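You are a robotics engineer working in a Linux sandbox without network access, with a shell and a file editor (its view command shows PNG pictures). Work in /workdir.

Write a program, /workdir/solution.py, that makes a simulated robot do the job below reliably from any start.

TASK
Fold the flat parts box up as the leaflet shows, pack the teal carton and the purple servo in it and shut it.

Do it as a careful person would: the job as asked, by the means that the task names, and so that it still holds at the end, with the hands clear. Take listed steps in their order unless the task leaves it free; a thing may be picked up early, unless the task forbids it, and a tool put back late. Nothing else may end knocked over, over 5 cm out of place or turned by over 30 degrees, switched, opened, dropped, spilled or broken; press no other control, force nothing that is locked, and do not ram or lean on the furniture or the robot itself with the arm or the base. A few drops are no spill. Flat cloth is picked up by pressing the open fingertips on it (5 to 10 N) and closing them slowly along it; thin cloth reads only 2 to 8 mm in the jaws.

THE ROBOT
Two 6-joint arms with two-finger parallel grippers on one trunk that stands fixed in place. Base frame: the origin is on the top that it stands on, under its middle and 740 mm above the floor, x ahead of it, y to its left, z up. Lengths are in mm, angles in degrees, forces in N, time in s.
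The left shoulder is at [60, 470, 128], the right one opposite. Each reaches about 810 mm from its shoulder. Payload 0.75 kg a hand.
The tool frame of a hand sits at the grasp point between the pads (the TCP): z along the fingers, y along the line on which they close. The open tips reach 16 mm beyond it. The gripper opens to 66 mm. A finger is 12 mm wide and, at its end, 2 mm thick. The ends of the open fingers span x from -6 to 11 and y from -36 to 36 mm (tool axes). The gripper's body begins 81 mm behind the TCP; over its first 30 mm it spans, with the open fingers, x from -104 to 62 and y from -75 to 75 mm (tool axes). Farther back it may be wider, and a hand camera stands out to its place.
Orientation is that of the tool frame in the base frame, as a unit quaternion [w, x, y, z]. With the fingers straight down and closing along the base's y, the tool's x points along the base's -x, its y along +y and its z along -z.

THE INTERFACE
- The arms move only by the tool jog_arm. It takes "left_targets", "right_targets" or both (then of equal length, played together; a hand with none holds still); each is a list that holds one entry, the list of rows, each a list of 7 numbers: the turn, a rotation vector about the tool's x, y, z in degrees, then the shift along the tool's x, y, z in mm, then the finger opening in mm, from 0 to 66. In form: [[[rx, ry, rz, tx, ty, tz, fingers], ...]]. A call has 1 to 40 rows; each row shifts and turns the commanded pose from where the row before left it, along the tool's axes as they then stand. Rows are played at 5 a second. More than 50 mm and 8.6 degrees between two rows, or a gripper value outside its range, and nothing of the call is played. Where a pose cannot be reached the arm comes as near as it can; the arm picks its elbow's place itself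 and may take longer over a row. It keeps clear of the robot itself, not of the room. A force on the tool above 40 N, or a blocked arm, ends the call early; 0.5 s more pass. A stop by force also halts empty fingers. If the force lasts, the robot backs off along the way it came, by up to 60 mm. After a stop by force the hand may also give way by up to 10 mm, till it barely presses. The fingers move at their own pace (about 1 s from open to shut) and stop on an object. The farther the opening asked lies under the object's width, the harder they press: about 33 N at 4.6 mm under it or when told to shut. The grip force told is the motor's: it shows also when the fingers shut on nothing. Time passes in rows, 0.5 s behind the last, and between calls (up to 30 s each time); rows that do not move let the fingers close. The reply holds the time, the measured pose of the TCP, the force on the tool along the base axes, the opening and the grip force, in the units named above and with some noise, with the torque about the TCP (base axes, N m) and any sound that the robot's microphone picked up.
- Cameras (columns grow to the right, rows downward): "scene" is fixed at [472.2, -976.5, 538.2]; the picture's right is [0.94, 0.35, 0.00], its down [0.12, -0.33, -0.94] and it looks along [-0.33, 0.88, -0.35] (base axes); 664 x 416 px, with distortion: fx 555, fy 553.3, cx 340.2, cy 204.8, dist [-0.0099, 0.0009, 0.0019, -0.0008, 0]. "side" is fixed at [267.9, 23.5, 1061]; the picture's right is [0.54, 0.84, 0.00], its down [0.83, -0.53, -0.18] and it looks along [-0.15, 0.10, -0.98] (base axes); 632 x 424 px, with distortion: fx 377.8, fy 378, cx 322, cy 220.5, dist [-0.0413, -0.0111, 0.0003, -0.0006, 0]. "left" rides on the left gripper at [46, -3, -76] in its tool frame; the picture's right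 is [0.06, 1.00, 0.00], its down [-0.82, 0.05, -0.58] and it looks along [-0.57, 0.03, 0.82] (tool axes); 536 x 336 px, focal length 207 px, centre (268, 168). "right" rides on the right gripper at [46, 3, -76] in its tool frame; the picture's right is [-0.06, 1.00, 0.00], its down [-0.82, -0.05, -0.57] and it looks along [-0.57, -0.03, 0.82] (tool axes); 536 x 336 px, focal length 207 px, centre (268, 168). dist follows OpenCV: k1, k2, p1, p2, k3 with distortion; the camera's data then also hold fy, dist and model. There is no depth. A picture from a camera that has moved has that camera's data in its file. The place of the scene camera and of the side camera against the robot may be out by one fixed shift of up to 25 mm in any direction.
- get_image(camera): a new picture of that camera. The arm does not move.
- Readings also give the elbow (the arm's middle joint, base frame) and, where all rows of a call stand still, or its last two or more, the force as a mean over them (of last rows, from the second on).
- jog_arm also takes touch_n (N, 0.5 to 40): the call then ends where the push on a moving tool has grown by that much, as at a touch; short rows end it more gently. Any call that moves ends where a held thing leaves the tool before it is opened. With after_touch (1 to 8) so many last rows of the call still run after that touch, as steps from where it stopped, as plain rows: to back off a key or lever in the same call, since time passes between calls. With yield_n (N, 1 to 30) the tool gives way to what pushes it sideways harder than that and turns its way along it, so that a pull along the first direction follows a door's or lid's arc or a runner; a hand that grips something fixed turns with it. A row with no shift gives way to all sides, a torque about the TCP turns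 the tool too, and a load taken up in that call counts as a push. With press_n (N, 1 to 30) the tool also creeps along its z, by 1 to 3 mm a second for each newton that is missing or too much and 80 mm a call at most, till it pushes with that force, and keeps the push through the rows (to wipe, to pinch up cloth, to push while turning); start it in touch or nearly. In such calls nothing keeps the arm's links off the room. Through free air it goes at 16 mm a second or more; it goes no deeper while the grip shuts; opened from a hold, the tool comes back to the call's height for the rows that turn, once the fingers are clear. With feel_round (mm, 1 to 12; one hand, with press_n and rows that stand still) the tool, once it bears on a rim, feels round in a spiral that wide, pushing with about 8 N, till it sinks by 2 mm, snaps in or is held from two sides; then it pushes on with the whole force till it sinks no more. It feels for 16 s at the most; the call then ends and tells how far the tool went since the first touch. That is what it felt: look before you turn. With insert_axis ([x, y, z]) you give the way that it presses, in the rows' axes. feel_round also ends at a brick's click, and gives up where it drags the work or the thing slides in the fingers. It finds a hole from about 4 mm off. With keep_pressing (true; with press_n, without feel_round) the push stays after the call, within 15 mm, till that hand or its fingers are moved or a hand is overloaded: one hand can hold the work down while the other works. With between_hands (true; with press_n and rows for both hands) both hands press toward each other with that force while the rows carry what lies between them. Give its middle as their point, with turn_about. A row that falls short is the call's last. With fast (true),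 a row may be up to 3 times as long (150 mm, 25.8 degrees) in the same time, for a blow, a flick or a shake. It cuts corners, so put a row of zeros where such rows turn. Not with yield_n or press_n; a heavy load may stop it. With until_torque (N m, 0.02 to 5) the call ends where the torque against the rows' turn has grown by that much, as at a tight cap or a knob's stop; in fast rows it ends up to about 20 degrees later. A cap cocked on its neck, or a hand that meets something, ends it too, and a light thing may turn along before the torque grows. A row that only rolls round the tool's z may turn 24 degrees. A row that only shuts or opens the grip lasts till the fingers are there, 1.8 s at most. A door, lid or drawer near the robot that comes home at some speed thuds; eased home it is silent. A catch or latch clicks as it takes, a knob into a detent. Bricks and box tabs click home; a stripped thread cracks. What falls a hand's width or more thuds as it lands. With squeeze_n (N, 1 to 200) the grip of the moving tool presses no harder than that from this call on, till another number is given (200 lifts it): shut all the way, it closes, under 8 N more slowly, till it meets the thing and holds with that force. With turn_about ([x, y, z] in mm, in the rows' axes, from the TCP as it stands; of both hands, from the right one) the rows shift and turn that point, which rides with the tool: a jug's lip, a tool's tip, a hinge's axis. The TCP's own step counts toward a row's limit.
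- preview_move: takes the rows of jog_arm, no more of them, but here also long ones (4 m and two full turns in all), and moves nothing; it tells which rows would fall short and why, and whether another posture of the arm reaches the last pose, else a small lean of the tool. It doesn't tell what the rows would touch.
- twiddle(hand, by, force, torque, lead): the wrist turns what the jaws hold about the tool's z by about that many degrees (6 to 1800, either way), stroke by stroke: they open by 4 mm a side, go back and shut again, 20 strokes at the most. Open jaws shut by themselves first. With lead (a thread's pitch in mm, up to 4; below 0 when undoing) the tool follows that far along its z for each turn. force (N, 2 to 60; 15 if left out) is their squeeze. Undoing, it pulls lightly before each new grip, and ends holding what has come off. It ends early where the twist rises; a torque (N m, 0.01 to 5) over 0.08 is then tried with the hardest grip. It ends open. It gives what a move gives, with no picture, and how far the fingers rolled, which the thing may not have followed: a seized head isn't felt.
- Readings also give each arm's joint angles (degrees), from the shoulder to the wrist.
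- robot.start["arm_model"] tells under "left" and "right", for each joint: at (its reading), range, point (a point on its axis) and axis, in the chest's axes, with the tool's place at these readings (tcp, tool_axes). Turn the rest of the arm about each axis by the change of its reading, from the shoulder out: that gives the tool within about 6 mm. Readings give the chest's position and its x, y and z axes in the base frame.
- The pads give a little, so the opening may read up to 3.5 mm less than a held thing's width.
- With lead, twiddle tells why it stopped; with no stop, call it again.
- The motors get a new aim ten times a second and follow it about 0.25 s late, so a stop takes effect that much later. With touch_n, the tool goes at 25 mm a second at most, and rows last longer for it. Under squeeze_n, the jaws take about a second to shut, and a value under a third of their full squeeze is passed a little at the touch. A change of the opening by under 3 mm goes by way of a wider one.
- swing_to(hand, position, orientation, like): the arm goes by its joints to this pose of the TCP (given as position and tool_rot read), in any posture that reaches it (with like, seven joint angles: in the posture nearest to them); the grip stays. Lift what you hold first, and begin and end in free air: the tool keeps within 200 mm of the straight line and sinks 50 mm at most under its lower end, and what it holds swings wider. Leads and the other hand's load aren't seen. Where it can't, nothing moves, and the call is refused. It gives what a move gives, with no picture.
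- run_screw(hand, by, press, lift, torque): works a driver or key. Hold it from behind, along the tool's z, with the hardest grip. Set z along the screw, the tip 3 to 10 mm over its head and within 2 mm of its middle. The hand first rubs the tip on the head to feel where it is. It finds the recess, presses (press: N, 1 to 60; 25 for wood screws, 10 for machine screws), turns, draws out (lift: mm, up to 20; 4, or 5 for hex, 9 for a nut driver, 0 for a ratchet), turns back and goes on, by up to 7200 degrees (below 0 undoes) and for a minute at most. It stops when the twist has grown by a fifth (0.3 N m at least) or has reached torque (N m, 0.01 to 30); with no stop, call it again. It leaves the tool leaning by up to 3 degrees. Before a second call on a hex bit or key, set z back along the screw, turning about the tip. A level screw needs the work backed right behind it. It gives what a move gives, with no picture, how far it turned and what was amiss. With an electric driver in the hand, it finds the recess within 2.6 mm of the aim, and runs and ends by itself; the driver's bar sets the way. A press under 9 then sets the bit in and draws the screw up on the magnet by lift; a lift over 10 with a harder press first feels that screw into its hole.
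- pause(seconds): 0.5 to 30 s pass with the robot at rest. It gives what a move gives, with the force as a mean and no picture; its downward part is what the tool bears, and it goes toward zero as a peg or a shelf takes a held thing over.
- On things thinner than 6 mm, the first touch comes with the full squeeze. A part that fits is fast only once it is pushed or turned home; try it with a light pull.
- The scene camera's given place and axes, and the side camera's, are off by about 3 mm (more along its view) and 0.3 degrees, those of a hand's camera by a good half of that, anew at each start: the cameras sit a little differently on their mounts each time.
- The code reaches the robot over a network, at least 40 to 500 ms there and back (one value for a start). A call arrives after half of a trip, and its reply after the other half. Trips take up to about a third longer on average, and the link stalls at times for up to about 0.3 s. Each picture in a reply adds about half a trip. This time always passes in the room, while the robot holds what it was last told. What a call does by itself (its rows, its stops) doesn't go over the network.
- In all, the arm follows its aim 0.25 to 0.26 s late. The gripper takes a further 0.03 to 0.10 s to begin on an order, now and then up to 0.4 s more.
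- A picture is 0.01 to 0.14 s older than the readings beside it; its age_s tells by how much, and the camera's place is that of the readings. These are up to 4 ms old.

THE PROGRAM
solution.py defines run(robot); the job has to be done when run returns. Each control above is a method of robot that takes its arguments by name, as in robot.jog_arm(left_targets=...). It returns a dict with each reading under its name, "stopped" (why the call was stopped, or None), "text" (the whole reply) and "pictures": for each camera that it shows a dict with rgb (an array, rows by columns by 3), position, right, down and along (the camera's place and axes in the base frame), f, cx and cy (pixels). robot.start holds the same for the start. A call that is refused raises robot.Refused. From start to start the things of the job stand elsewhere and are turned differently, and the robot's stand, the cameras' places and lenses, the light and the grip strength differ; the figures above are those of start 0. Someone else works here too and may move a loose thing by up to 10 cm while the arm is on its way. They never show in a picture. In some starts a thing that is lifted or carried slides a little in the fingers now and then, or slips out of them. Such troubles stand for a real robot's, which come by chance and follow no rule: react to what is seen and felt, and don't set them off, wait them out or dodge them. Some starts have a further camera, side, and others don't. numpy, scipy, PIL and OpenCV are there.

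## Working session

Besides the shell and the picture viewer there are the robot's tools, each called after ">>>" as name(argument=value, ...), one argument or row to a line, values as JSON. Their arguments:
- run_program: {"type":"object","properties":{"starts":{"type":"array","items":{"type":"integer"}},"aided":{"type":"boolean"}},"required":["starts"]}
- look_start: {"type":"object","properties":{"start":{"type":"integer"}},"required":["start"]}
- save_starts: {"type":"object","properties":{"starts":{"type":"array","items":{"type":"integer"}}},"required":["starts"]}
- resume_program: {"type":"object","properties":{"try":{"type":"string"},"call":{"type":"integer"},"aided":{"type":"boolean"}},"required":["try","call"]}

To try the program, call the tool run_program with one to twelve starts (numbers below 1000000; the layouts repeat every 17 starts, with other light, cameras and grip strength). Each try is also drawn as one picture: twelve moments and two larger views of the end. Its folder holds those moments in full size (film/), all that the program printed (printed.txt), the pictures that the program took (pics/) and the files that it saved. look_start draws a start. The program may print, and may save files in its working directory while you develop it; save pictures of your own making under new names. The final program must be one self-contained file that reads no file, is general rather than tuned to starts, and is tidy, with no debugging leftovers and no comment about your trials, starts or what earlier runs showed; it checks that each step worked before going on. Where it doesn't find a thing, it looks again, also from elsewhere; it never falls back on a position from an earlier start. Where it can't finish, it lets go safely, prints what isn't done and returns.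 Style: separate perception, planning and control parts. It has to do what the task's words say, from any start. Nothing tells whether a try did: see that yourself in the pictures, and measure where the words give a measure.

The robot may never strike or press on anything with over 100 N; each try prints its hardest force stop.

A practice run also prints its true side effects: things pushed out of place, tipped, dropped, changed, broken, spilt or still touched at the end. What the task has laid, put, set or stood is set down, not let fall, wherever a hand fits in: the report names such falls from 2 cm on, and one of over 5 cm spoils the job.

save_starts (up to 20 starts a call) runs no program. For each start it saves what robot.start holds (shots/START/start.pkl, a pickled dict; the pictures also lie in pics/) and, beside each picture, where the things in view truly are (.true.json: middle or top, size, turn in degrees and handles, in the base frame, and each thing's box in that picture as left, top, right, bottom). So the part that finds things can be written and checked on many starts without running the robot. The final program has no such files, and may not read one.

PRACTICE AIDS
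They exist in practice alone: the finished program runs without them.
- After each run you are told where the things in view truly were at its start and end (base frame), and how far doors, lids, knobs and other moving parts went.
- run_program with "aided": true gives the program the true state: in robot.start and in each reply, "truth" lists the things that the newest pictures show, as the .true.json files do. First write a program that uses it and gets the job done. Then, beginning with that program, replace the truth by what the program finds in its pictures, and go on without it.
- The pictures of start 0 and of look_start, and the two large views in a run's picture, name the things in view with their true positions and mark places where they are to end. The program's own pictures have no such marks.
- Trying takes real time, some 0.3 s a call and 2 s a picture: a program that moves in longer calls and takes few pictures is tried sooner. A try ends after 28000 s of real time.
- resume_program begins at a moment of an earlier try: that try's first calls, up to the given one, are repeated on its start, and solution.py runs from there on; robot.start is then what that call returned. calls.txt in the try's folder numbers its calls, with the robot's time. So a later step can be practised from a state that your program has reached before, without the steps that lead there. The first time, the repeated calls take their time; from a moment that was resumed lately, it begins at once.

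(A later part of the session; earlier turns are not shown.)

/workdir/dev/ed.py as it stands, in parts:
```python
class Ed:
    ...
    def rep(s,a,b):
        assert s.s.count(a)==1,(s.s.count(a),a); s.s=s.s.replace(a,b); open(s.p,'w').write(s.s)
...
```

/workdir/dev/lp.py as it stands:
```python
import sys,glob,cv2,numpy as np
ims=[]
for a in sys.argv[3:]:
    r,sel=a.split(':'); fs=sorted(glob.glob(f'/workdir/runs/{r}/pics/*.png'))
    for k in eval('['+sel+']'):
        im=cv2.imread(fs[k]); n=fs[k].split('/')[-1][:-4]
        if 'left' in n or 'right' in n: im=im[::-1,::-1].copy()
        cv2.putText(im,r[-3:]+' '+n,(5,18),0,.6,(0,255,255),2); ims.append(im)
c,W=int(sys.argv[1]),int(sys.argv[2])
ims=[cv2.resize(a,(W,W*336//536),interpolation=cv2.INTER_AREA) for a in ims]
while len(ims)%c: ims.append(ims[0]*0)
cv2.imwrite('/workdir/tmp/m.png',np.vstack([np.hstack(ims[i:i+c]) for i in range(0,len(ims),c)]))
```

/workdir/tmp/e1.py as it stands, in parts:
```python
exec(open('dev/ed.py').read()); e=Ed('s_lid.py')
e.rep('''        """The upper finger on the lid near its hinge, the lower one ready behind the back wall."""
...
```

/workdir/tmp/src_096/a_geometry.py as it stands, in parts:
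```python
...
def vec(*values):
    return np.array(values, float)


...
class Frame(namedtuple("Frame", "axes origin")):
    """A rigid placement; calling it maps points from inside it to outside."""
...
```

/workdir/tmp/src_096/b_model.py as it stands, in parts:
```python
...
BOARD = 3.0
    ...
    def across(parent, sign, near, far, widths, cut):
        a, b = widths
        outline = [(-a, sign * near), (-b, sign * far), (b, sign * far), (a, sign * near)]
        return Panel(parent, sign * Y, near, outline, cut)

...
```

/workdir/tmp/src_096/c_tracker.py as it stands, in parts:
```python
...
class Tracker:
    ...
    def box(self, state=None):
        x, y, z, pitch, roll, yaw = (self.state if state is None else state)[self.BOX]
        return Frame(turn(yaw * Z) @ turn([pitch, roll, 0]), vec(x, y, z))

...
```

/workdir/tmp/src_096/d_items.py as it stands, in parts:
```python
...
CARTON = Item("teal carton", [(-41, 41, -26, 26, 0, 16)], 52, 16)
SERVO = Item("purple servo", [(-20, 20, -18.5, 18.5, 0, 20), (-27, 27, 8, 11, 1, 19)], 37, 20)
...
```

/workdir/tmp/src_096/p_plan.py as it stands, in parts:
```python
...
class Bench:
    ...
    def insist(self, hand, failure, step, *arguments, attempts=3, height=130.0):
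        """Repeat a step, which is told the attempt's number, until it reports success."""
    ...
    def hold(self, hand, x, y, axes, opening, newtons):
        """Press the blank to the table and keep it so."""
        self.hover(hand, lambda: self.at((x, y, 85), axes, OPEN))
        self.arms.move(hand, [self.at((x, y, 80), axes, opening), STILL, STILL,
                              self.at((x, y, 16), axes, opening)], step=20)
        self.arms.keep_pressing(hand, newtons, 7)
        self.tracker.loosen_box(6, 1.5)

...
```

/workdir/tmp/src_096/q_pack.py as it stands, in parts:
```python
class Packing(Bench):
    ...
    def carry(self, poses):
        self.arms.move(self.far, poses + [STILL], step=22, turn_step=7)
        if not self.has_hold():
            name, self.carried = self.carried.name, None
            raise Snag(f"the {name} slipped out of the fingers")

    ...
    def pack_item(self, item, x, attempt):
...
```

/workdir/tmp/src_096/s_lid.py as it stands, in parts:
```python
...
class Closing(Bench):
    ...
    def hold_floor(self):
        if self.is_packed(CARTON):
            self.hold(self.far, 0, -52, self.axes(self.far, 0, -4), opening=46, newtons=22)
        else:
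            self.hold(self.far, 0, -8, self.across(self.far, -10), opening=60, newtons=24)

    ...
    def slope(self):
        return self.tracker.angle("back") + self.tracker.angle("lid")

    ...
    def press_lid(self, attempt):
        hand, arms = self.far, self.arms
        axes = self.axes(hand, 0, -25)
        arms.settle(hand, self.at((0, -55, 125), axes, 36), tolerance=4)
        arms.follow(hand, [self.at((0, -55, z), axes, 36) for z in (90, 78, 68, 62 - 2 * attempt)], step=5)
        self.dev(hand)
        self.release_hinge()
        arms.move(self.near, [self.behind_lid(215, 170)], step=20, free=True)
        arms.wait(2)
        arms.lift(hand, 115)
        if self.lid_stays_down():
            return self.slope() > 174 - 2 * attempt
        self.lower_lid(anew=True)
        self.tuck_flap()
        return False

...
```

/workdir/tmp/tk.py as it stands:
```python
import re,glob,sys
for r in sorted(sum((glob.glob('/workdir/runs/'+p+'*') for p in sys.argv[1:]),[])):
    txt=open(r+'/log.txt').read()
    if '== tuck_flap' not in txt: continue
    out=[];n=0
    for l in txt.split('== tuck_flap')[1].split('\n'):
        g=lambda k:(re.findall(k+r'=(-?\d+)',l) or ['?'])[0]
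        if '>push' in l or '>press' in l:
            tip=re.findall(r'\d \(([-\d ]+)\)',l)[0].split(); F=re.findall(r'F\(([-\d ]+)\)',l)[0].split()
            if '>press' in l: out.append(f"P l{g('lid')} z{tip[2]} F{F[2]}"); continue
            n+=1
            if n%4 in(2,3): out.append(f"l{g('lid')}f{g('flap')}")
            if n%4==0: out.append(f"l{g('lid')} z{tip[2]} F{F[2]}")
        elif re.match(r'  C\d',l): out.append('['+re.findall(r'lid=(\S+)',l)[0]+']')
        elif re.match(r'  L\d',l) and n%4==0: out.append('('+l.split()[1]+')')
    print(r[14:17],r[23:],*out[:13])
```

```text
truly, at the end (base frame, mm): flat parts box middle [171.0, 2.0, 2.0], turned 178.0 degrees; teal carton middle [136.0, 15.0, 11.0], turned -2.0 degrees; flat parts box inside top [171.0, 1.0, 3.0], turned 178.0 degrees; purple servo middle [213.0, 6.0, 13.0], turned 180.0 degrees; flat parts box wall top middle [173.0, 81.0, 60.0], turned to 81.4 degrees (shut 90.0, open 0.0); flat parts box lid flap middle [173.0, 72.0, 40.0], turned to 89.2 degrees (shut 90.0, open 0.0); flat parts box front wall middle [173.0, 84.0, 31.0], turned to 89.6 degrees (shut 90.0, open 0.0); flat parts box inner wall middle [173.0, 77.0, 32.0], turned to 97.8 degrees (shut 90.0, open 0.0); flat parts box right front ear middle [111.0, 83.0, 31.0], turned to 89.6 degrees (shut 90.0, open 0.0); flat parts box left front ear middle [235.0, 79.0, 30.0], turned to 89.6 degrees (shut 90.0, open 0.0); flat parts box lid middle [170.0, -5.0, 62.0], turned to 90.4 degrees (shut 90.0, open 0.0); flat parts box back wall middle [168.0, -80.0, 31.0], turned to 87.7 degrees (shut 90.0, open 0.0); flat parts box right lid wing middle [86.0, 2.0, 40.0], turned to 96.5 degrees (shut 90.0, open 0.0); flat parts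 box left lid wing middle [255.0, -4.0, 40.0], turned to 96.7 degrees (shut 90.0, open 0.0); flat parts box right back ear middle [105.0, -74.0, 31.0], turned to 89.6 degrees (shut 90.0, open 0.0); flat parts box left back ear middle [229.0, -78.0, 30.0], turned to 89.5 degrees (shut 90.0, open 0.0)
truly, parts that move: flat parts box left side turns from 90 (shut) to 0 (open) degrees: 0 at the start, 0 to 161.7 on the way, 91.1 at the end; flat parts box left back ear turns from 90 (shut) to 0 (open) degrees: 0 at the start, -78.9 to 164.6 on the way, 89.5 at the end; flat parts box left front ear turns from 90 (shut) to 0 (open) degrees: -0 at the start, -78.8 to 151.6 on the way, 89.6 at the end; flat parts box left lid wing turns from 90 (shut) to 0 (open) degrees: 0 at the start, 0 to 170.5 on the way, 96.7 at the end; flat parts box back wall turns from 90 (shut) to 0 (open) degrees: -0 at the start, -3.6 to 90.4 on the way, 87.7 at the end; flat parts box front wall turns from 90 (shut) to 0 (open) degrees: -0 at the start, -0 to 90.8 on the way, 89.6 at the end; flat parts box wall top turns from 90 (shut) to 0 (open) degrees: -0 at the start, -0 to 97.1 on the way, 81.4 at the end; flat parts box inner wall turns from 90 (shut) to 0 (open) degrees: -0 at the start, -0 to 109.3 on the way, 97.8 at the end
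   7 s  done: find the box and the two items
  43 s  done: clear the work place
 253 s  done: fold the sides up
 288 s  done: turn the back ears in
 357 s  done: turn the front ears in
 400 s  done: raise the front wall
 416 s  done: square the sides
 461 s  done: click the inner wall home
 507 s  done: crease the back wall
 552 s  done: raise the lid
 655 s  done: fold the lid's wings
 716 s  done: pack the carton and the servo
 766 s  done: fold the lid's flap
 788 s  done: lower the lid
 814 s  done: tuck the flap in
 833 s  done: shut the lid

start 164: the program ran to its end; ended at 1080 s after 642 calls; force stops 3, the hardest at 46 N; side effects: none; picture: runs/096_start164/film.png
truly, at the start (base frame, mm): flat parts box middle [43.0, -183.0, 2.0], turned 154.0 degrees; teal carton middle [48.0, 259.0, 8.0], turned -149.0 degrees; flat parts box inside top [42.0, -184.0, 3.0], turned 154.0 degrees; purple servo middle [77.0, 79.0, 10.0], turned 63.0 degrees; red t-shirt middle [287.0, 197.0, 40.0]; flat parts box left front ear middle [199.0, -139.0, 2.0], turned to -0.0 degrees (shut 90.0, open 0.0); flat parts box inner wall middle [120.0, -26.0, 2.0], turned to -0.0 degrees (shut 90.0, open 0.0); flat parts box wall top middle [106.0, -54.0, 2.0], turned to -0.0 degrees (shut 90.0, open 0.0); box leaflet middle [411.0, -232.0, 133.0], turned -102.0 degrees; white basket middle [275.0, 215.0, 30.0], turned -90.0 degrees; flat parts box front wall middle [92.0, -83.0, 2.0], turned to -0.0 degrees (shut 90.0, open 0.0); flat parts box left side middle [151.0, -236.0, 2.0], turned to -0.0 degrees (shut 90.0, open 0.0); flat parts box right front ear middle [-17.0, -33.0, 2.0], turned to -0.0 degrees (shut 90.0, open 0.0); flat parts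 box left back ear middle [104.0, -332.0, 2.0], turned to 0.0 degrees (shut 90.0, open 0.0); folded blue t-shirt middle [270.0, -728.0, 31.0], turned -89.0 degrees; flat parts box left lid wing middle [44.0, -428.0, 2.0], turned to 0.0 degrees (shut 90.0, open 0.0)
truly, at the end (base frame, mm): flat parts box middle [181.0, -3.0, 2.0], turned 173.0 degrees; teal carton middle [148.0, 16.0, 11.0], turned -7.0 degrees; flat parts box inside top [181.0, -4.0, 3.0], turned 173.0 degrees; flat parts box wall top middle [190.0, 75.0, 60.0], turned to 81.1 degrees (shut 90.0, open 0.0); flat parts box front wall middle [190.0, 79.0, 31.0], turned to 89.6 degrees (shut 90.0, open 0.0); flat parts box inner wall middle [190.0, 71.0, 32.0], turned to 98.1 degrees (shut 90.0, open 0.0); flat parts box right front ear middle [128.0, 82.0, 31.0], turned to 89.6 degrees (shut 90.0, open 0.0); flat parts box lid flap middle [189.0, 67.0, 29.0], turned to 85.4 degrees (shut 90.0, open 0.0); flat parts box left front ear middle [251.0, 68.0, 30.0], turned to 89.6 degrees (shut 90.0, open 0.0); red t-shirt middle [291.0, 207.0, 39.0]; flat parts box lid middle [180.0, -10.0, 56.0], turned to 94.4 degrees (shut 90.0, open 0.0); flat parts box back wall middle [171.0, -85.0, 31.0], turned to 88.0 degrees (shut 90.0, open 0.0); white basket middle [279.0, 226.0, 30.0], turned -91.0 degrees; flat parts box left back ear middle [233.0, -88.0, 30.0], turned to 89.5 degrees (shut 90.0, open 0.0); flat parts box right lid wing middle [97.0, 2.0, 34.0], turned to 98.5 degrees (shut 90.0, open 0.0); flat parts box right side middle [90.0, 8.0, 31.0], turned to 89.9 degrees (shut 90.0, open 0.0)
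truly, parts that move: flat parts box left front ear turns from 90 (shut) to 0 (open) degrees: -0 at the start, -78.9 to 156.7 on the way, 89.6 at the end; flat parts box inner wall turns from 90 (shut) to 0 (open) degrees: -0 at the start, -0 to 110.2 on the way, 98.1 at the end; flat parts box wall top turns from 90 (shut) to 0 (open) degrees: -0 at the start, -0 to 97.4 on the way, 81.1 at the end; flat parts box front wall turns from 90 (shut) to 0 (open) degrees: -0 at the start, -0 to 90.5 on the way, 89.6 at the end; flat parts box left side turns from 90 (shut) to 0 (open) degrees: -0 at the start, -0 to 161.5 on the way, 91 at the end; flat parts box right front ear turns from 90 (shut) to 0 (open) degrees: -0 at the start, -73.3 to 155 on the way, 89.6 at the end; flat parts box left back ear turns from 90 (shut) to 0 (open) degrees: 0 at the start, -78.8 to 166.1 on the way, 89.5 at the end; flat parts box left lid wing turns from 90 (shut) to 0 (open) degrees: 0 at the start, 0 to 168.3 on the way, 99.4 at the end
   7 s  done: find the box and the two items
  45 s  done: clear the work place
 465 s  done: fold the sides up
 502 s  done: turn the back ears in
 572 s  done: turn the front ears in
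 618 s  done: raise the front wall
 635 s  done: square the sides
 684 s  done: click the inner wall home
 732 s  done: crease the back wall
 778 s  done: raise the lid
 889 s  done: fold the lid's wings
 956 s  done: pack the carton and the servo
1006 s  done: fold the lid's flap
1032 s  done: lower the lid
1060 s  done: tuck the flap in
1080 s  done: shut the lid
```

```bash
cd /workdir && python3 tmp/tk.py 095; python3 tmp/tk.py 094; tail -32 runs/096_start154/calls.txt | cut -c1-200; python3 dev/lp.py 3 536 "096_start154:*range(-4,-1)" "096_start164:*range(-12,-9)" ; ls runs/096_start164/pics | tail -5
```

```text
095 145 (16/37) l72f128 l76f130 l85 z76 F-1 [85/85] P l94 z67 F12 [92/92]
095 146 (10/36) l74f104 l80f101 l86 z75 F-1 [86/85] P l91 z62 F6 [92/87]
095 148 (13/51) l72f110 l78f113 l84 z76 F-2 [84/81] P l93 z62 F6 [93/89]
095 149 (15/36) l74f124 l76f121 l86 z75 F-2 [86/82] P l94 z62 F7 [94/90]
095 150 (16/36) l73f109 l78f109 l86 z76 F-1 [86/84] P l91 z62 F6 [91/89]
095 151 (21/45) l73f119 l78f118 l85 z75 F-1 [85/81] P l93 z63 F6 [94/89]
095 152 (22/48) l70f119 l76f128 l83 z75 F-2 [83/84] P l95 z70 F17 [92/91]
094 137 (11/36) l72f113 l76f115 l86 z74 F-0 [86/84] P l93 z61 F6 [94/88]
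094 138 (14/33) l73f106 l82f99 l86 z75 F-0 [86/87] P l95 z73 F26 [94/92]
094 139 (18/46) l70f104 l79f97 l86 z75 F-1 [86/84] P l93 z63 F6 [94/90]
094 140 (12/33) l74f117 l77f125 l85 z75 F-2 [85/85] P l89 z61 F6 [90/89]
094 141 (19/49) l74f99 l80f97 l86 z75 F1 [86/87] P l90 z64 F11 [89/86]
094 142 (16/36) l74f99 l79f99 l86 z74 F-1 [86/85] P l90 z62 F5 [91/89]
094 143 (15/35) l73f107 l78f104 l85 z74 F-1 [85/82] P l93 z63 F6 [93/89]
094 144 (14/47) l73f92 l75f92 l76 z98 F35 [76/75] P l76 z98 F38 [76/76] P l76 z98 F32 [76/76] P l76 z96 F34 [76/76] P l76 z96 F40 [76/76]
541 892.0 s jog_arm
542 894.0 s jog_arm
543 895.6 s jog_arm
544 897.1 s jog_arm
545 900.2 s jog_arm
546 902.1 s jog_arm
547 903.5 s jog_arm
548 907.5 s jog_arm
549 907.7 s get_image
550 909.9 s jog_arm
551 910.7 s jog_arm
552 912.8 s jog_arm
553 914.2 s jog_arm
554 915.5 s jog_arm
555 916.9 s jog_arm
556 919.6 s jog_arm
557 921.4 s jog_arm
558 924.0 s pause
559 925.1 s jog_arm
560 927.0 s jog_arm
561 927.2 s get_image
562 929.3 s jog_arm
563 930.2 s jog_arm
564 932.2 s jog_arm
565 933.6 s jog_arm
566 934.9 s jog_arm
567 936.6 s jog_arm
568 937.4 s jog_arm
569 940.1 s pause
570 941.1 s jog_arm
571 943.0 s jog_arm
572 943.1 s get_image
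673_left.png
688_left.json
688_left.png
701_left.json
701_left.png
```

View /workdir/tmp/m.png

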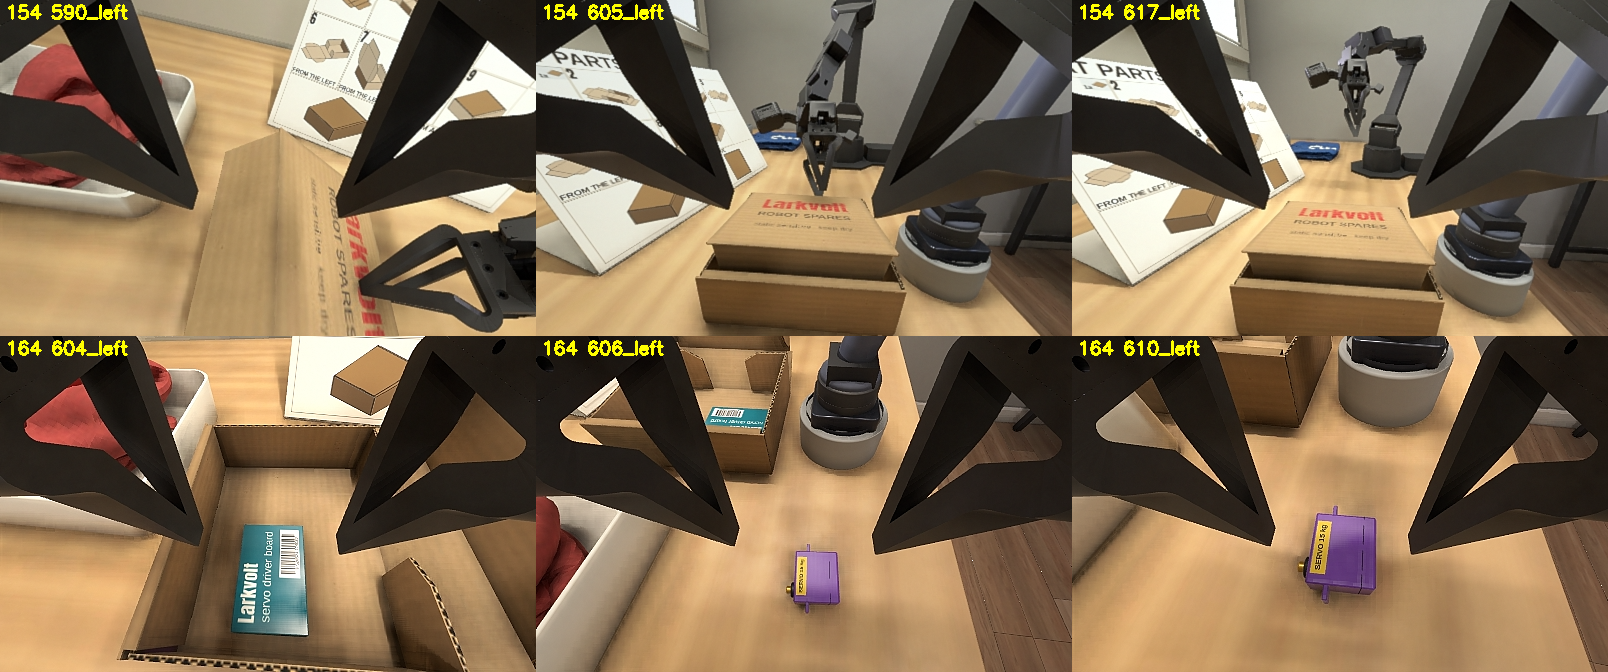

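```bash
cd /workdir && cat src/q_pack.py | sed -n 60,224p; cat src/d_items.py; python3 dev/lp.py 3 536 "096_start154:*range(-11,-6)" "096_start164:-8"
```

```text
        axes = level @ turn([-np.clip(lean[1], -5, 5), lean[0], 0]) @ np.column_stack([X, -Y, -Z])
        return self.at(place + Z * height, axes, OPEN, frame=BASE)

    def is_cramped(self, item):
        """Whether the item lies too close to the far arm's foot for a grip."""
        return norm((self.sightings[item.name].place - self.arms.shoulder[self.far])[:2]) < 178

    def draw_item(self, item, goal):
        """Pull the item towards a place under the fingertips, leaning away from the arm's foot."""
        hand, arms = self.far, self.arms

        def over(height, opening):
            place = self.sightings[item.name].place
            to_foot = (arms.shoulder[hand] - place) * [1, 1, 0]
            home = unit(to_foot)
            place = place - home * max(0.0, 130 - norm(to_foot))
            axes = turn(25 * np.cross(home, Z)) @ np.column_stack([home, np.cross(home, Z), -Z])
            return self.at(place + Z * (item.height + height), axes, opening, frame=BASE)

        for height in (95, 55):
            arms.travel(hand, over(height, OPEN), height=70)
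            self.spot(arms.shot(hand), item)
        arms.move(hand, [over(50, 10)] + [STILL] * 4)
        arms.settle(hand, over(10, 10), tolerance=4)
        arms.press(hand, 6, [STILL] * 8)
        sighting = self.sightings[item.name]
        moved = arms.slide(hand, unit(goal - sighting.place) * min(norm(goal - sighting.place), 125))
        self.sightings[item.name] = sighting._replace(place=sighting.place + moved)
        arms.lift(hand, 90, OPEN)

    def line_up(self, item, attempt):
        """Bring the open fingers right over the item, looking again at each step."""
        hand, arms, height, last = self.far, self.arms, 80, None
        for _ in range(7):
            if self.is_cramped(item):
                self.draw_item(item, vec(80, -self.lane * 235, 0))
                height = 80
            ways = self.grips(item)
            way = ways[attempt // 2 % len(ways)]
            if last is not None and height < 50:
                way = min(ways, key=lambda each: abs(wrap(self.sightings[item.name].yaw + each - last)))
            aimed, last = self.grip(item, way, height), self.sightings[item.name].yaw + way
            if height > 50:
                arms.travel(hand, aimed, height=115)
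            else:
                arms.settle(hand, aimed)
            if not self.spot(arms.shot(hand), item):
                self.seek(item)
                height = 80
                continue
            way = min(ways, key=lambda each: abs(wrap(self.sightings[item.name].yaw + each - last)))
            miss = arms.tool(hand).relative(self.grip(item, way, height).frame)
            off, turned = norm(miss.origin[:2]), norm(rotation_vector(miss.axes))
            if height < 50 and abs(miss.origin[1]) < 4 and off < 8 and turned < 7:
                return way
            height = 34 if off < 40 and turned < 40 else 80
        raise Snag(f"the hand does not line up with the {item.name}")

    def pick_up(self, item, attempt):
        """Take the item; gives the tool's place in the item's frame."""
        hand, arms = self.far, self.arms
        way = self.line_up(item, attempt)
        arms.move(hand, [self.grip(item, way, 10)], step=10)
        arms.press(hand, 3, [STILL] * 8)
        table = arms.tool(hand)(Z * TIP)[2]
        log('  touch', round(table))
        if table > 14:
            raise Snag(f"a finger came down on the {item.name}")
        arms.move(hand, [arms.shifted(hand, Z * 3), Pose(None, 0), STILL])
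        if not self.has_hold():
            raise Snag(f"the fingers missed the {item.name}")
        self.carried = item
        place, yaw, _ = self.sightings[item.name]
        lying = Frame(turn((yaw + way) * Z), place)
        held = lying.relative(arms.tool(hand))
        return Frame(held.axes, held.origin - vec(0, held(Z * TIP)[1], held(Z * TIP)[2] - 3))

    def has_hold(self):
        return 12 < self.arms.opening(self.far) < 60

    def carry(self, poses):
        self.arms.move(self.far, poses + [STILL], step=22, turn_step=7)
        if not self.has_hold():
            name, self.carried = self.carried.name, None
            raise Snag(f"the {name} slipped out of the fingers")

    def carry_to(self, held, place, height):
        """Take what is held to this height over a place, rising on the way."""
        hand, arms = self.far, self.arms
        here, there = arms.goal(hand), Frame(place.axes, place.origin + Z * height).carry(held)
        rolled = arms.roll(hand, there) - arms.roll(hand, here)
        halfway = (here.origin + there.origin) / 2 * [1, 1, 0] + Z * there.origin[2]
        up = there.origin[2] - here.origin[2] if self.is_by_tray(here.origin) else min(height, 36)
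        self.carry([arms.shifted(hand, Z * up), Pose(Frame(turn(rolled / 2 * Z) @ here.axes, halfway)), Pose(there)])

    def is_by_tray(self, point):
        return self.tracker.angle("front") > 45 and self.tracker.box().inside(point)[1] > -230

    def is_in_the_way(self, item):
        return -self.lane * self.sightings[item.name].place[1] < 140

    def free_place(self, item):
        """A bare spot between the mast and the far arm, away from the other item."""
        own = self.sightings[item.name].place
        other = self.sightings[(SERVO if item is CARTON else CARTON).name].place
        places = [vec(x, -self.lane * y, 0) for x in range(15, 91, 15) for y in range(175, 281, 15)]
        return min(places, key=lambda place: norm(place - own) + 0.7 * abs(place[0] - 75)
                   + 10 * max(0, 110 - norm(place - other)))

    def put_aside(self, item, attempt):
        hand, arms = self.far, self.arms
        arms.travel(hand, self.grip(item, self.grips(item)[attempt // 2 % 2], 80), height=115)
        if not self.spot(arms.shot(hand), item):
            self.seek(item)
        if self.is_in_the_way(item):
            held = self.pick_up(item, attempt)
            place = Frame(self.station(0, 0).axes @ turn(-90 * Z), self.free_place(item))
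            self.carry_to(held, place, 36)
            self.carry([Pose(Frame(place.axes, place.origin + Z * 9).carry(held))])
            self.set_down()
            if not self.spot(arms.shot(hand), item):
                self.seek(item)
        return not self.is_in_the_way(item)

    def clear_work_place(self):
        for item in sorted((CARTON, SERVO), key=lambda each: -abs(self.sightings[each.name].place[1])):
            if -self.lane * self.sightings[item.name].place[1] < 175:
                self.insist(self.far, f"the {item.name} could not be put aside", self.put_aside, item, attempts=5)
        self.arms.travel(self.far, self.overview(self.far, 190, 250, 170))

    def look_into_tray(self, item):
        shot = self.arms.shot(self.far)
        self.tracker.correct(shot, loose=True)
        return self.spot(shot, item, BOARD) and self.is_packed(item)

    def pack_item(self, item, x, attempt):
        hand, arms = self.far, self.arms
        if attempt:
            arms.travel(hand, self.at((0, -10, 110), self.across(hand), OPEN))
            if self.look_into_tray(item):
                return True
            self.seek(item)
        held = self.pick_up(item, attempt)

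        def place():
            return self.tracker.box().carry(Frame(self.across(hand) @ np.diag([1, -1, -1]), vec(x, -6, BOARD)))

        def over(height):
            return Pose(Frame(place().axes, place().origin + Z * height).carry(held))

        self.carry_to(held, place(), 104)
        for _ in range(3):
            aimed = place().origin
            self.look(hand)
            if norm(place().origin - aimed) < 30:
                break
            self.carry([over(104)])
        arms.settle(hand, over(76), tolerance=4)
        self.carry([over(10)])
        self.set_down()
        return self.look_into_tray(item)

    def pack(self):
        for item, x in ((CARTON, -32), (SERVO, 47)):
            self.insist(self.far, f"the {item.name} is not packed", self.pack_item, item, self.lane * x, attempts=6)


# ---- the two things to pack

# Blocks are (x from, x to, y from, y to, z from, z to); the fingers close along y.
Item = namedtuple("Item", "name blocks width height")
CARTON = Item("teal carton", [(-41, 41, -26, 26, 0, 16)], 52, 16)
SERVO = Item("purple servo", [(-20, 20, -18.5, 18.5, 0, 20), (-27, 27, 8, 11, 1, 19)], 37, 20)
Sighting = namedtuple("Sighting", "place yaw quality")


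def colour_votes(shot, item):
    """Pixels of the item's own colour, and for each pixel how much it speaks for the item."""
    logs = np.log(cv2.GaussianBlur(shot.rgb, (3, 3), 0).astype(np.float32) + 12)
    red, green, blue = np.moveaxis(logs, -1, 0)
    teal = (green - red > 0.12) & (blue - red > 0.12) & (blue - green < 0.35)
    purple = (blue - green > 0.2) & (red - green > 0.1)
    own, other = (teal, purple) if item is CARTON else (purple, teal)
    own = cv2.morphologyEx((own & shot.free).astype(np.uint8), cv2.MORPH_OPEN, np.ones((2, 2)))
    votes = np.where(other | (blue - red < -0.25), -1.0, 0.35 if item is CARTON else -0.3)
    if item is SERVO:
        votes[green - blue > 0.85] = 0.3  # its yellow label
    votes[green < np.log(50)] = 0.0
    return own, (np.where(own, 1.0, votes) * shot.free).astype(np.float32)


def contents_show(shot, camera):
    """Whether a camera, given in the box frame, sees the items' colours inside the tray."""
    corners = np.array([(x, y, z) for x in (-75, 75) for y in (-70, 70) for z in (0, 25)], float)
    inside = np.zeros(shot.free.shape, np.uint8)
    cv2.fillConvexPoly(inside, cv2.convexHull(shot.project(camera.inside(corners)).clip(-500, 1000).astype(np.int32)), 1)
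    return sum((colour_votes(shot, item)[0] & inside).sum() for item in (CARTON, SERVO)) > 150


def find_item(shot, camera, item, near, within, level=0.0):
    """Fit the item's outline, lying at this level, to the picture; None if it is not there."""
    own, votes = colour_votes(shot, item)
    blocks = [np.array([(x, y, z) for x in b[:2] for y in b[2:4] for z in b[4:]], float)
              for b in item.blocks]

    def match(x, y, yaw):
        """The votes inside the outline, and its area."""
        frame = camera.relative(Frame(turn(yaw * Z), vec(x, y, level)))
        corners = [shot.project(frame(block)).clip(-500, 1000) for block in blocks]
        low = np.vstack(corners).min(0).astype(int).clip(0)
        high = np.vstack(corners).max(0).astype(int).clip(0) + 2
        window = votes[low[1]:high[1], low[0]:high[0]]
        if window.size == 0:
            return 0.0, 1.0
        mask = np.zeros(window.shape, np.uint8)
        hulls = [cv2.convexHull(np.rint((each - low - 0.5) * 8).astype(np.int32)) for each in corners]
        for hull in hulls:
            cv2.fillConvexPoly(mask, hull, 1, shift=3)
        return float(window[mask > 0].sum()), cv2.contourArea(hulls[0]) / 64 + 1

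    def climb(guess):
        best = match(*guess)[0]
        for size in (8, 4, 2, 1):
            for _ in range(12):
                trials = [guess + size * way * vec(1, 1, 1.5) for way in np.r_[np.eye(3), -np.eye(3)]]
                scores = [match(*trial)[0] for trial in trials]
                if max(scores) <= best:
                    break
                best, guess = max(scores), trials[int(np.argmax(scores))]
        return best, guess

    sightings = []
    _, _, stats, centres = cv2.connectedComponentsWithStats(cv2.dilate(own, np.ones((7, 7))))
    for label in 1 + np.argsort(-stats[1:, cv2.CC_STAT_AREA])[:4]:
        ray = camera.axes @ vec(*((centres[label] - shot.centre) / shot.focal), 1)
        place = camera.origin + ray * (level + item.height - camera.origin[2]) / min(ray[2], -0.05)
        if norm((place - near)[:2]) > within:
            continue
        starts = [vec(*place[:2], yaw) for yaw in range(0, 180 if item is CARTON else 360, 30)]
        x, y, yaw = max(map(climb, starts), key=lambda result: result[0])[1]
        score, area = match(x, y, yaw)
        if score > 0.25 * area and stats[label, cv2.CC_STAT_AREA] > 0.2 * area:
            sightings.append(Sighting(vec(x, y, level), yaw, score / area))
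    return max(sightings, key=lambda sighting: sighting.quality, default=None)
```

View /workdir/tmp/m.png

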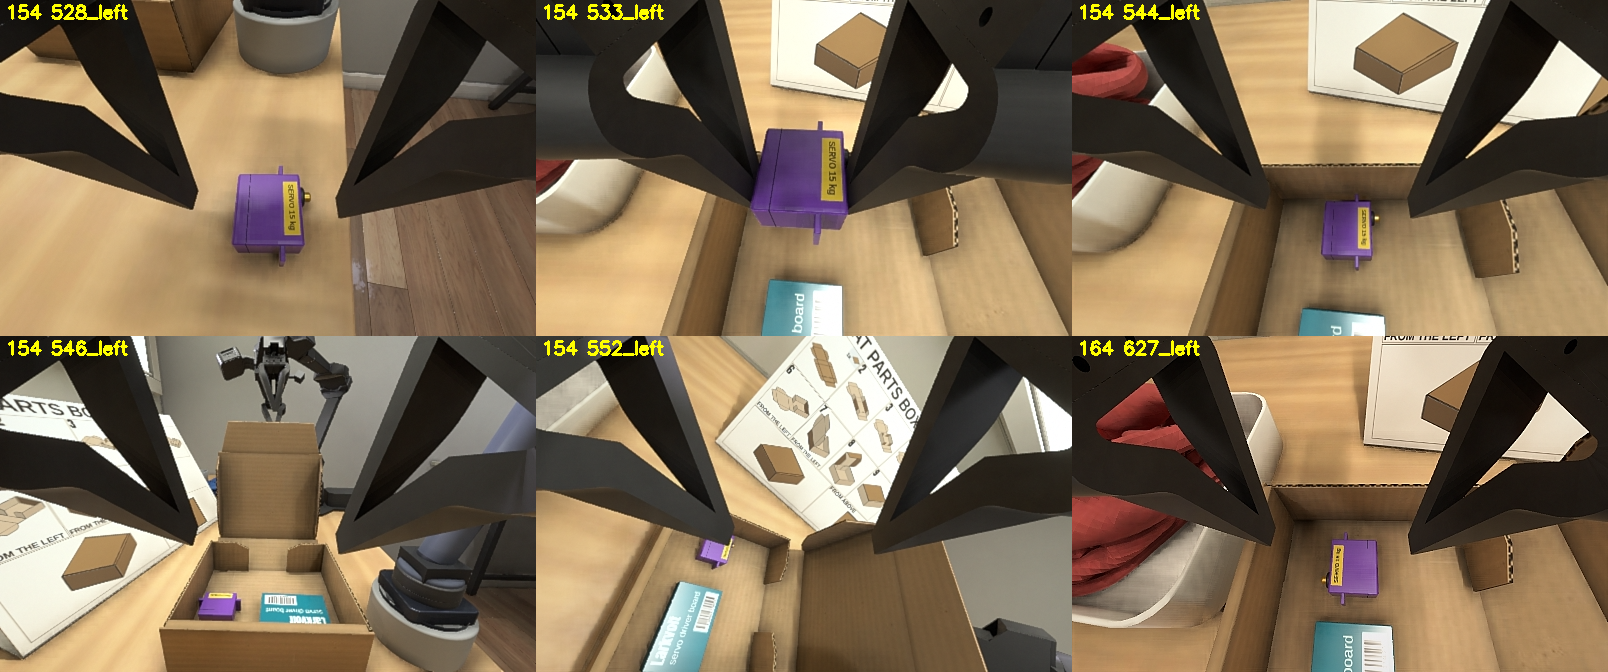

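```bash
cd /workdir && sed -n 1,62p src/q_pack.py; python3 - <<'E'
from PIL import Image
import glob
a=Image.open('/workdir/runs/096_start154/pics/617_left.png').crop((200,20,380,180)).resize((720,640),Image.LANCZOS)
b=Image.open('/workdir/runs/096_start154/pics/605_left.png').crop((190,40,370,200)).resize((720,640),Image.LANCZOS)
m=Image.new('RGB',(1440,640)); m.paste(a,(0,0)); m.paste(b,(720,0)); m.resize((1080,480)).save('/workdir/tmp/m.png')
E
```

```text
class Packing(Bench):
    """Finding the things, and moving the two items with the far hand."""

    def survey(self):
        """Find the blank; the half of the table that it lies on gives each hand its part."""
        tracker = self.tracker
        for view in ((130, 250, 195), (90, 300, 230), (190, 200, 230)):
            for hand in sorted(HANDS, key=lambda each: abs(self.arms.tool(each).origin[1])):
                self.arms.travel(hand, self.overview(hand, *view))
            shots, fits = {hand: self.arms.shot(hand) for hand in HANDS}, {}
            for hand, side in zip(HANDS, (1, -1)):
                yaws = 90 - side * 90 + np.arange(-56, 57, 4)
                fits[hand] = tracker.fit_anywhere(shots[hand], vec(110, side * 190, 0), 161, yaws)
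            self.near, self.far = sorted(HANDS, key=lambda each: -fits[each].score)
            log('  survey', [(h, ii(f.state[[0, 1, 5]]), ii(f[:2])) for h, f in fits.items()])
            if fits[self.near].score > 25:
                break
        else:
            raise Unfinished("the flat box is not to be seen")
        self.lane = 1.0 if self.near == "left" else -1.0
        tracker.adopt(shots[self.near], fits[self.near])
        for item in (CARTON, SERVO):
            if not any(self.spot(shots[hand], item) for hand in (self.far, self.near)):
                self.seek(item)

    def spot(self, shot, item, level=0.0):
        """Note where a picture shows the item; tells whether it does."""
        found = find_item(shot, self.tracker.camera(shot), item, vec(100, -self.lane * 130, 0), 300, level)
        log('  spot', item.name, found and (ii([*found.place[:2], found.yaw]), round(found.quality, 2)), true_item(shot, item))
        if found:
            self.sightings[item.name] = found
        return bool(found)

    def seek(self, item):
        """Look for the item from several places."""
        for view in ((130, 250, 170), (60, 270, 170), (170, 150, 170), (120, 320, 170), (200, 60, 170)):
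            self.arms.travel(self.far, self.overview(self.far, *view), height=150)
            if self.spot(self.arms.shot(self.far), item):
                return
        raise Unfinished(f"the {item.name} is not to be seen")

    def grips(self, item):
        """Ways to take the item, as turns from its own yaw, the roomiest first."""
        def awkwardness(way):
            tool = self.grip(item, way, 3).frame
            corners = tool([(-104, 0, -96), (62, 0, -96), (0, 75, -96), (0, -75, -96)])
            room = np.linalg.norm(corners[:, :2], axis=1).min()
            rolled = abs(self.arms.roll(self.far, tool))
            return rolled / 4 + 3 * max(0, rolled - 150) + 3 * max(0, 70 - room) + (60 if way % 180 else 0)

        return sorted(range(0, 360, 180 if item is CARTON else 90), key=awkwardness)

    def grip(self, item, way, height):
        """The open hand over the item; close to the mast it leans away from that."""
        place, yaw, _ = self.sightings[item.name]
        level = turn((yaw + way) * Z)
        lean = unit(place * [1, 1, 0]) @ level * np.interp(norm(place[:2]), (110, 180), (16, 0))
        axes = level @ turn([-np.clip(lean[1], -5, 5), lean[0], 0]) @ np.column_stack([X, -Y, -Z])
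        return self.at(place + Z * height, axes, OPEN, frame=BASE)
```

View /workdir/tmp/m.png

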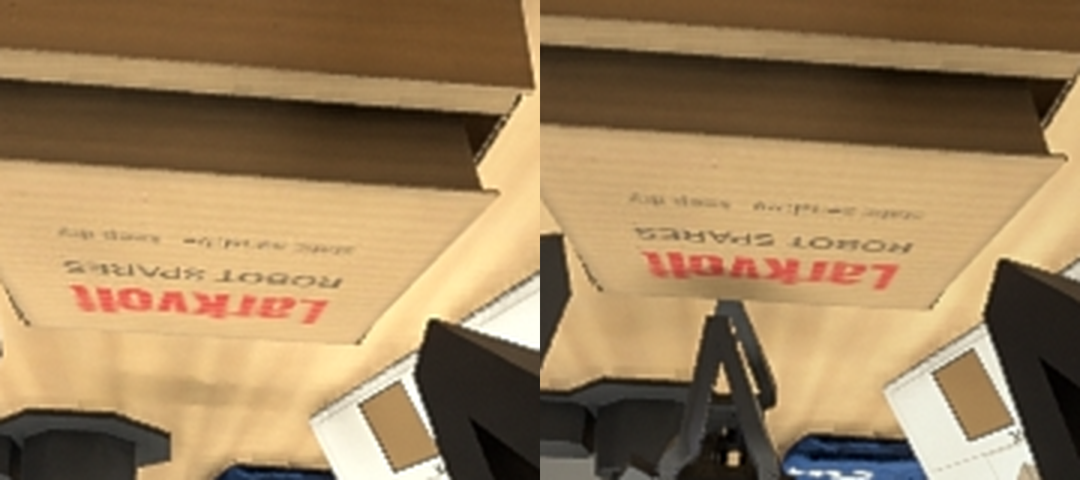

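```bash
cd /workdir && python3 - <<'E'
exec(open('dev/ed.py').read()); e=Ed('q_pack.py')
e.rep('''    def pack_item(self, item, x, attempt):''','''    def pack_item(self, item, slot, attempt):''')
e.rep('''self.tracker.box().carry(Frame(self.across(hand) @ np.diag([1, -1, -1]), vec(x, -6, BOARD)))''','''self.tracker.box().carry(slot)''')
e.rep('''        for item, x in ((CARTON, -32), (SERVO, 47)):
            self.insist(self.far, f"the {item.name} is not packed", self.pack_item, item, self.lane * x, attempts=6)''',
'''        """The carton lies crosswise, so that both items keep clear of where the wings come down."""
        for item, x, y, axes in ((CARTON, -31, -10, self.axes(self.far)), (SERVO, 35, 0, self.across(self.far))):
            slot = Frame(axes @ np.diag([1, -1, -1]), vec(self.lane * x, y, BOARD))
            self.insist(self.far, f"the {item.name} is not packed", self.pack_item, item, slot, attempts=6)''')
e=Ed('s_lid.py')
e.rep('''self.hold(self.far, 0, -52, self.axes(self.far, 0, -4)''','''self.hold(self.far, 32 * self.lane, -50, self.axes(self.far, 0, -4)''')
E
for r in runs/09[45]_start*; do grep -A14 -E "== (tuck_flap|shut_lid)" $r/log.txt | grep -E "choose|^ *C[0-9]" | sed 's/  */ /g' | cut -c1-230 | tail -4; echo; done | head -50
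```

```text
 choose [('(65 136)', '(88 84 92)'), ('(64 136)', '(87 85 87)'), ('(64 136)', '(89 82 94)')]
 C84l (165 6 180) T(169 5 -180) back=87/88 lid=86/84 flap=92/92
 choose [('(70 149)', '(91 88 95)'), ('(70 149)', '(90 90 92)'), ('(69 148)', '(89 91 88)')]
 C85l (166 5 180) T(168 5 -180) back=88/91 lid=94/88 flap=86/95

 choose [('(43 136)', '(88 87 93)'), ('(38 131)', '(88 79 95)'), ('(40 148)', '(88 91 88)')]
 C68l (177 -14 178) T(164 20 178) back=87/88 lid=86/87 flap=92/93
 choose [('(44 112)', '(88 92 88)'), ('(44 119)', '(90 92 92)'), ('(34 104)', '(88 80 96)')]
 C69l (171 3 179) T(163 23 178) back=88/88 lid=94/92 flap=86/88

 choose [('(49 105)', '(89 84 95)'), ('(40 120)', '(88 91 88)'), ('(40 122)', '(88 85 92)')]
 C84l (179 10 177) T(179 14 174) back=88/89 lid=86/84 flap=92/95
 choose [('(53 122)', '(90 90 92)'), ('(52 120)', '(89 91 88)'), ('(40 114)', '(89 86 95)')]
 C85l (178 11 176) T(179 14 174) back=88/90 lid=94/90 flap=-99/92

 choose [('(60 135)', '(89 85 92)'), ('(59 135)', '(88 87 88)'), ('(58 127)', '(89 82 95)')]
 C62l (169 -11 179) T(171 -8 -180) back=87/89 lid=85/85 flap=93/92
 choose [('(72 145)', '(88 89 88)'), ('(71 143)', '(90 87 95)'), ('(71 149)', '(89 89 92)')]
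 C63l (167 -11 178) T(171 -8 -180) back=88/88 lid=90/89 flap=90/88

 choose [('(55 119)', '(88 87 88)'), ('(53 115)', '(90 83 94)'), ('(53 114)', '(89 84 91)')]
 C81r (168 -12 1) T(167 -13 2) back=87/88 lid=86/87 flap=92/88
 choose [('(60 127)', '(91 86 95)'), ('(60 127)', '(90 88 92)'), ('(58 126)', '(89 89 88)')]
 C82r (168 -13 1) T(167 -15 1) back=88/91 lid=89/86 flap=90/95

 choose [('(58 120)', '(90 85 95)'), ('(58 118)', '(89 86 92)'), ('(57 118)', '(88 87 88)')]
 C95r (173 -16 3) T(174 -19 4) back=87/90 lid=86/85 flap=92/95
 choose [('(61 126)', '(90 89 92)'), ('(60 127)', '(89 91 88)'), ('(46 113)', '(89 80 94)')]
 C96r (174 -15 3) T(174 -19 4) back=88/90 lid=91/89 flap=89/92

 choose [('(45 102)', '(89 82 95)'), ('(40 115)', '(88 88 88)'), ('(42 124)', '(89 86 92)')]
 C81l (176 -2 178) T(176 1 176) back=87/89 lid=85/82 flap=93/95
 choose [('(54 124)', '(90 89 92)'), ('(53 124)', '(89 91 88)'), ('(37 108)', '(88 81 95)')]
 C82l (177 -3 178) T(176 1 176) back=88/90 lid=93/89 flap=86/92

 choose [('(49 107)', '(87 76 92)'), ('(42 97)', '(86 78 90)'), ('(23 115)', '(89 93 88)')]
 C78l (160 45 178) T(157 54 176) back=86/87 lid=76/76 flap=92/92
 choose [('(49 109)', '(87 76 90)'), ('(48 110)', '(88 75 94)'), ('(23 114)', '(89 93 88)')]
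 C79l (154 60 177) T(152 73 173) back=86/87 lid=76/76 flap=92/90

 choose [('(43 110)', '(88 85 92)'), ('(43 111)', '(87 87 88)'), ('(34 107)', '(88 78 95)')]
 C87l (148 -37 178) T(155 -9 178) back=87/88 lid=85/85 flap=93/92
 choose [('(43 118)', '(90 92 92)'), ('(42 116)', '(89 93 88)'), ('(37 112)', '(89 80 95)')]
 C88l (143 -46 179) T(155 -9 178) back=88/90 lid=92/92 flap=88/92

 choose [('(56 119)', '(89 85 91)'), ('(56 119)', '(90 84 94)'), ('(54 119)', '(88 88 88)')]
 C71l (175 -2 178) T(178 0 178) back=87/89 lid=86/85 flap=92/91
 choose [('(62 132)', '(91 87 95)'), ('(62 132)', '(90 88 92)'), ('(61 131)', '(89 90 88)')]
 C72l (176 -2 178) T(178 0 178) back=88/91 lid=92/87 flap=88/95
```

```bash
cd /workdir && python3 - <<'E'
exec(open('dev/ed.py').read()); e=Ed('s_lid.py')
e.rep("return self.slope() > 174 - 2 * attempt","return self.slope() > 176 - attempt / 2")
E
grep get_image runs/096_start159/calls.txt | tail -20 | tr '\n' ';'; python3 dev/lp.py 4 400 "096_start159:*range(-18,-6)"
```

```text
451 760.8 s get_image;467 783.3 s get_image;469 788.1 s get_image;483 810.9 s get_image;495 829.7 s get_image;505 844.5 s get_image;515 859.2 s get_image;520 864.9 s get_image;521 865.1 s get_image;523 876.0 s get_image;525 880.1 s get_image;535 895.0 s get_image;536 895.3 s get_image;538 897.7 s get_image;540 899.7 s get_image;542 901.3 s get_image;562 928.8 s get_image;564 933.5 s get_image;578 956.4 s get_image;590 975.7 s get_image;
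```

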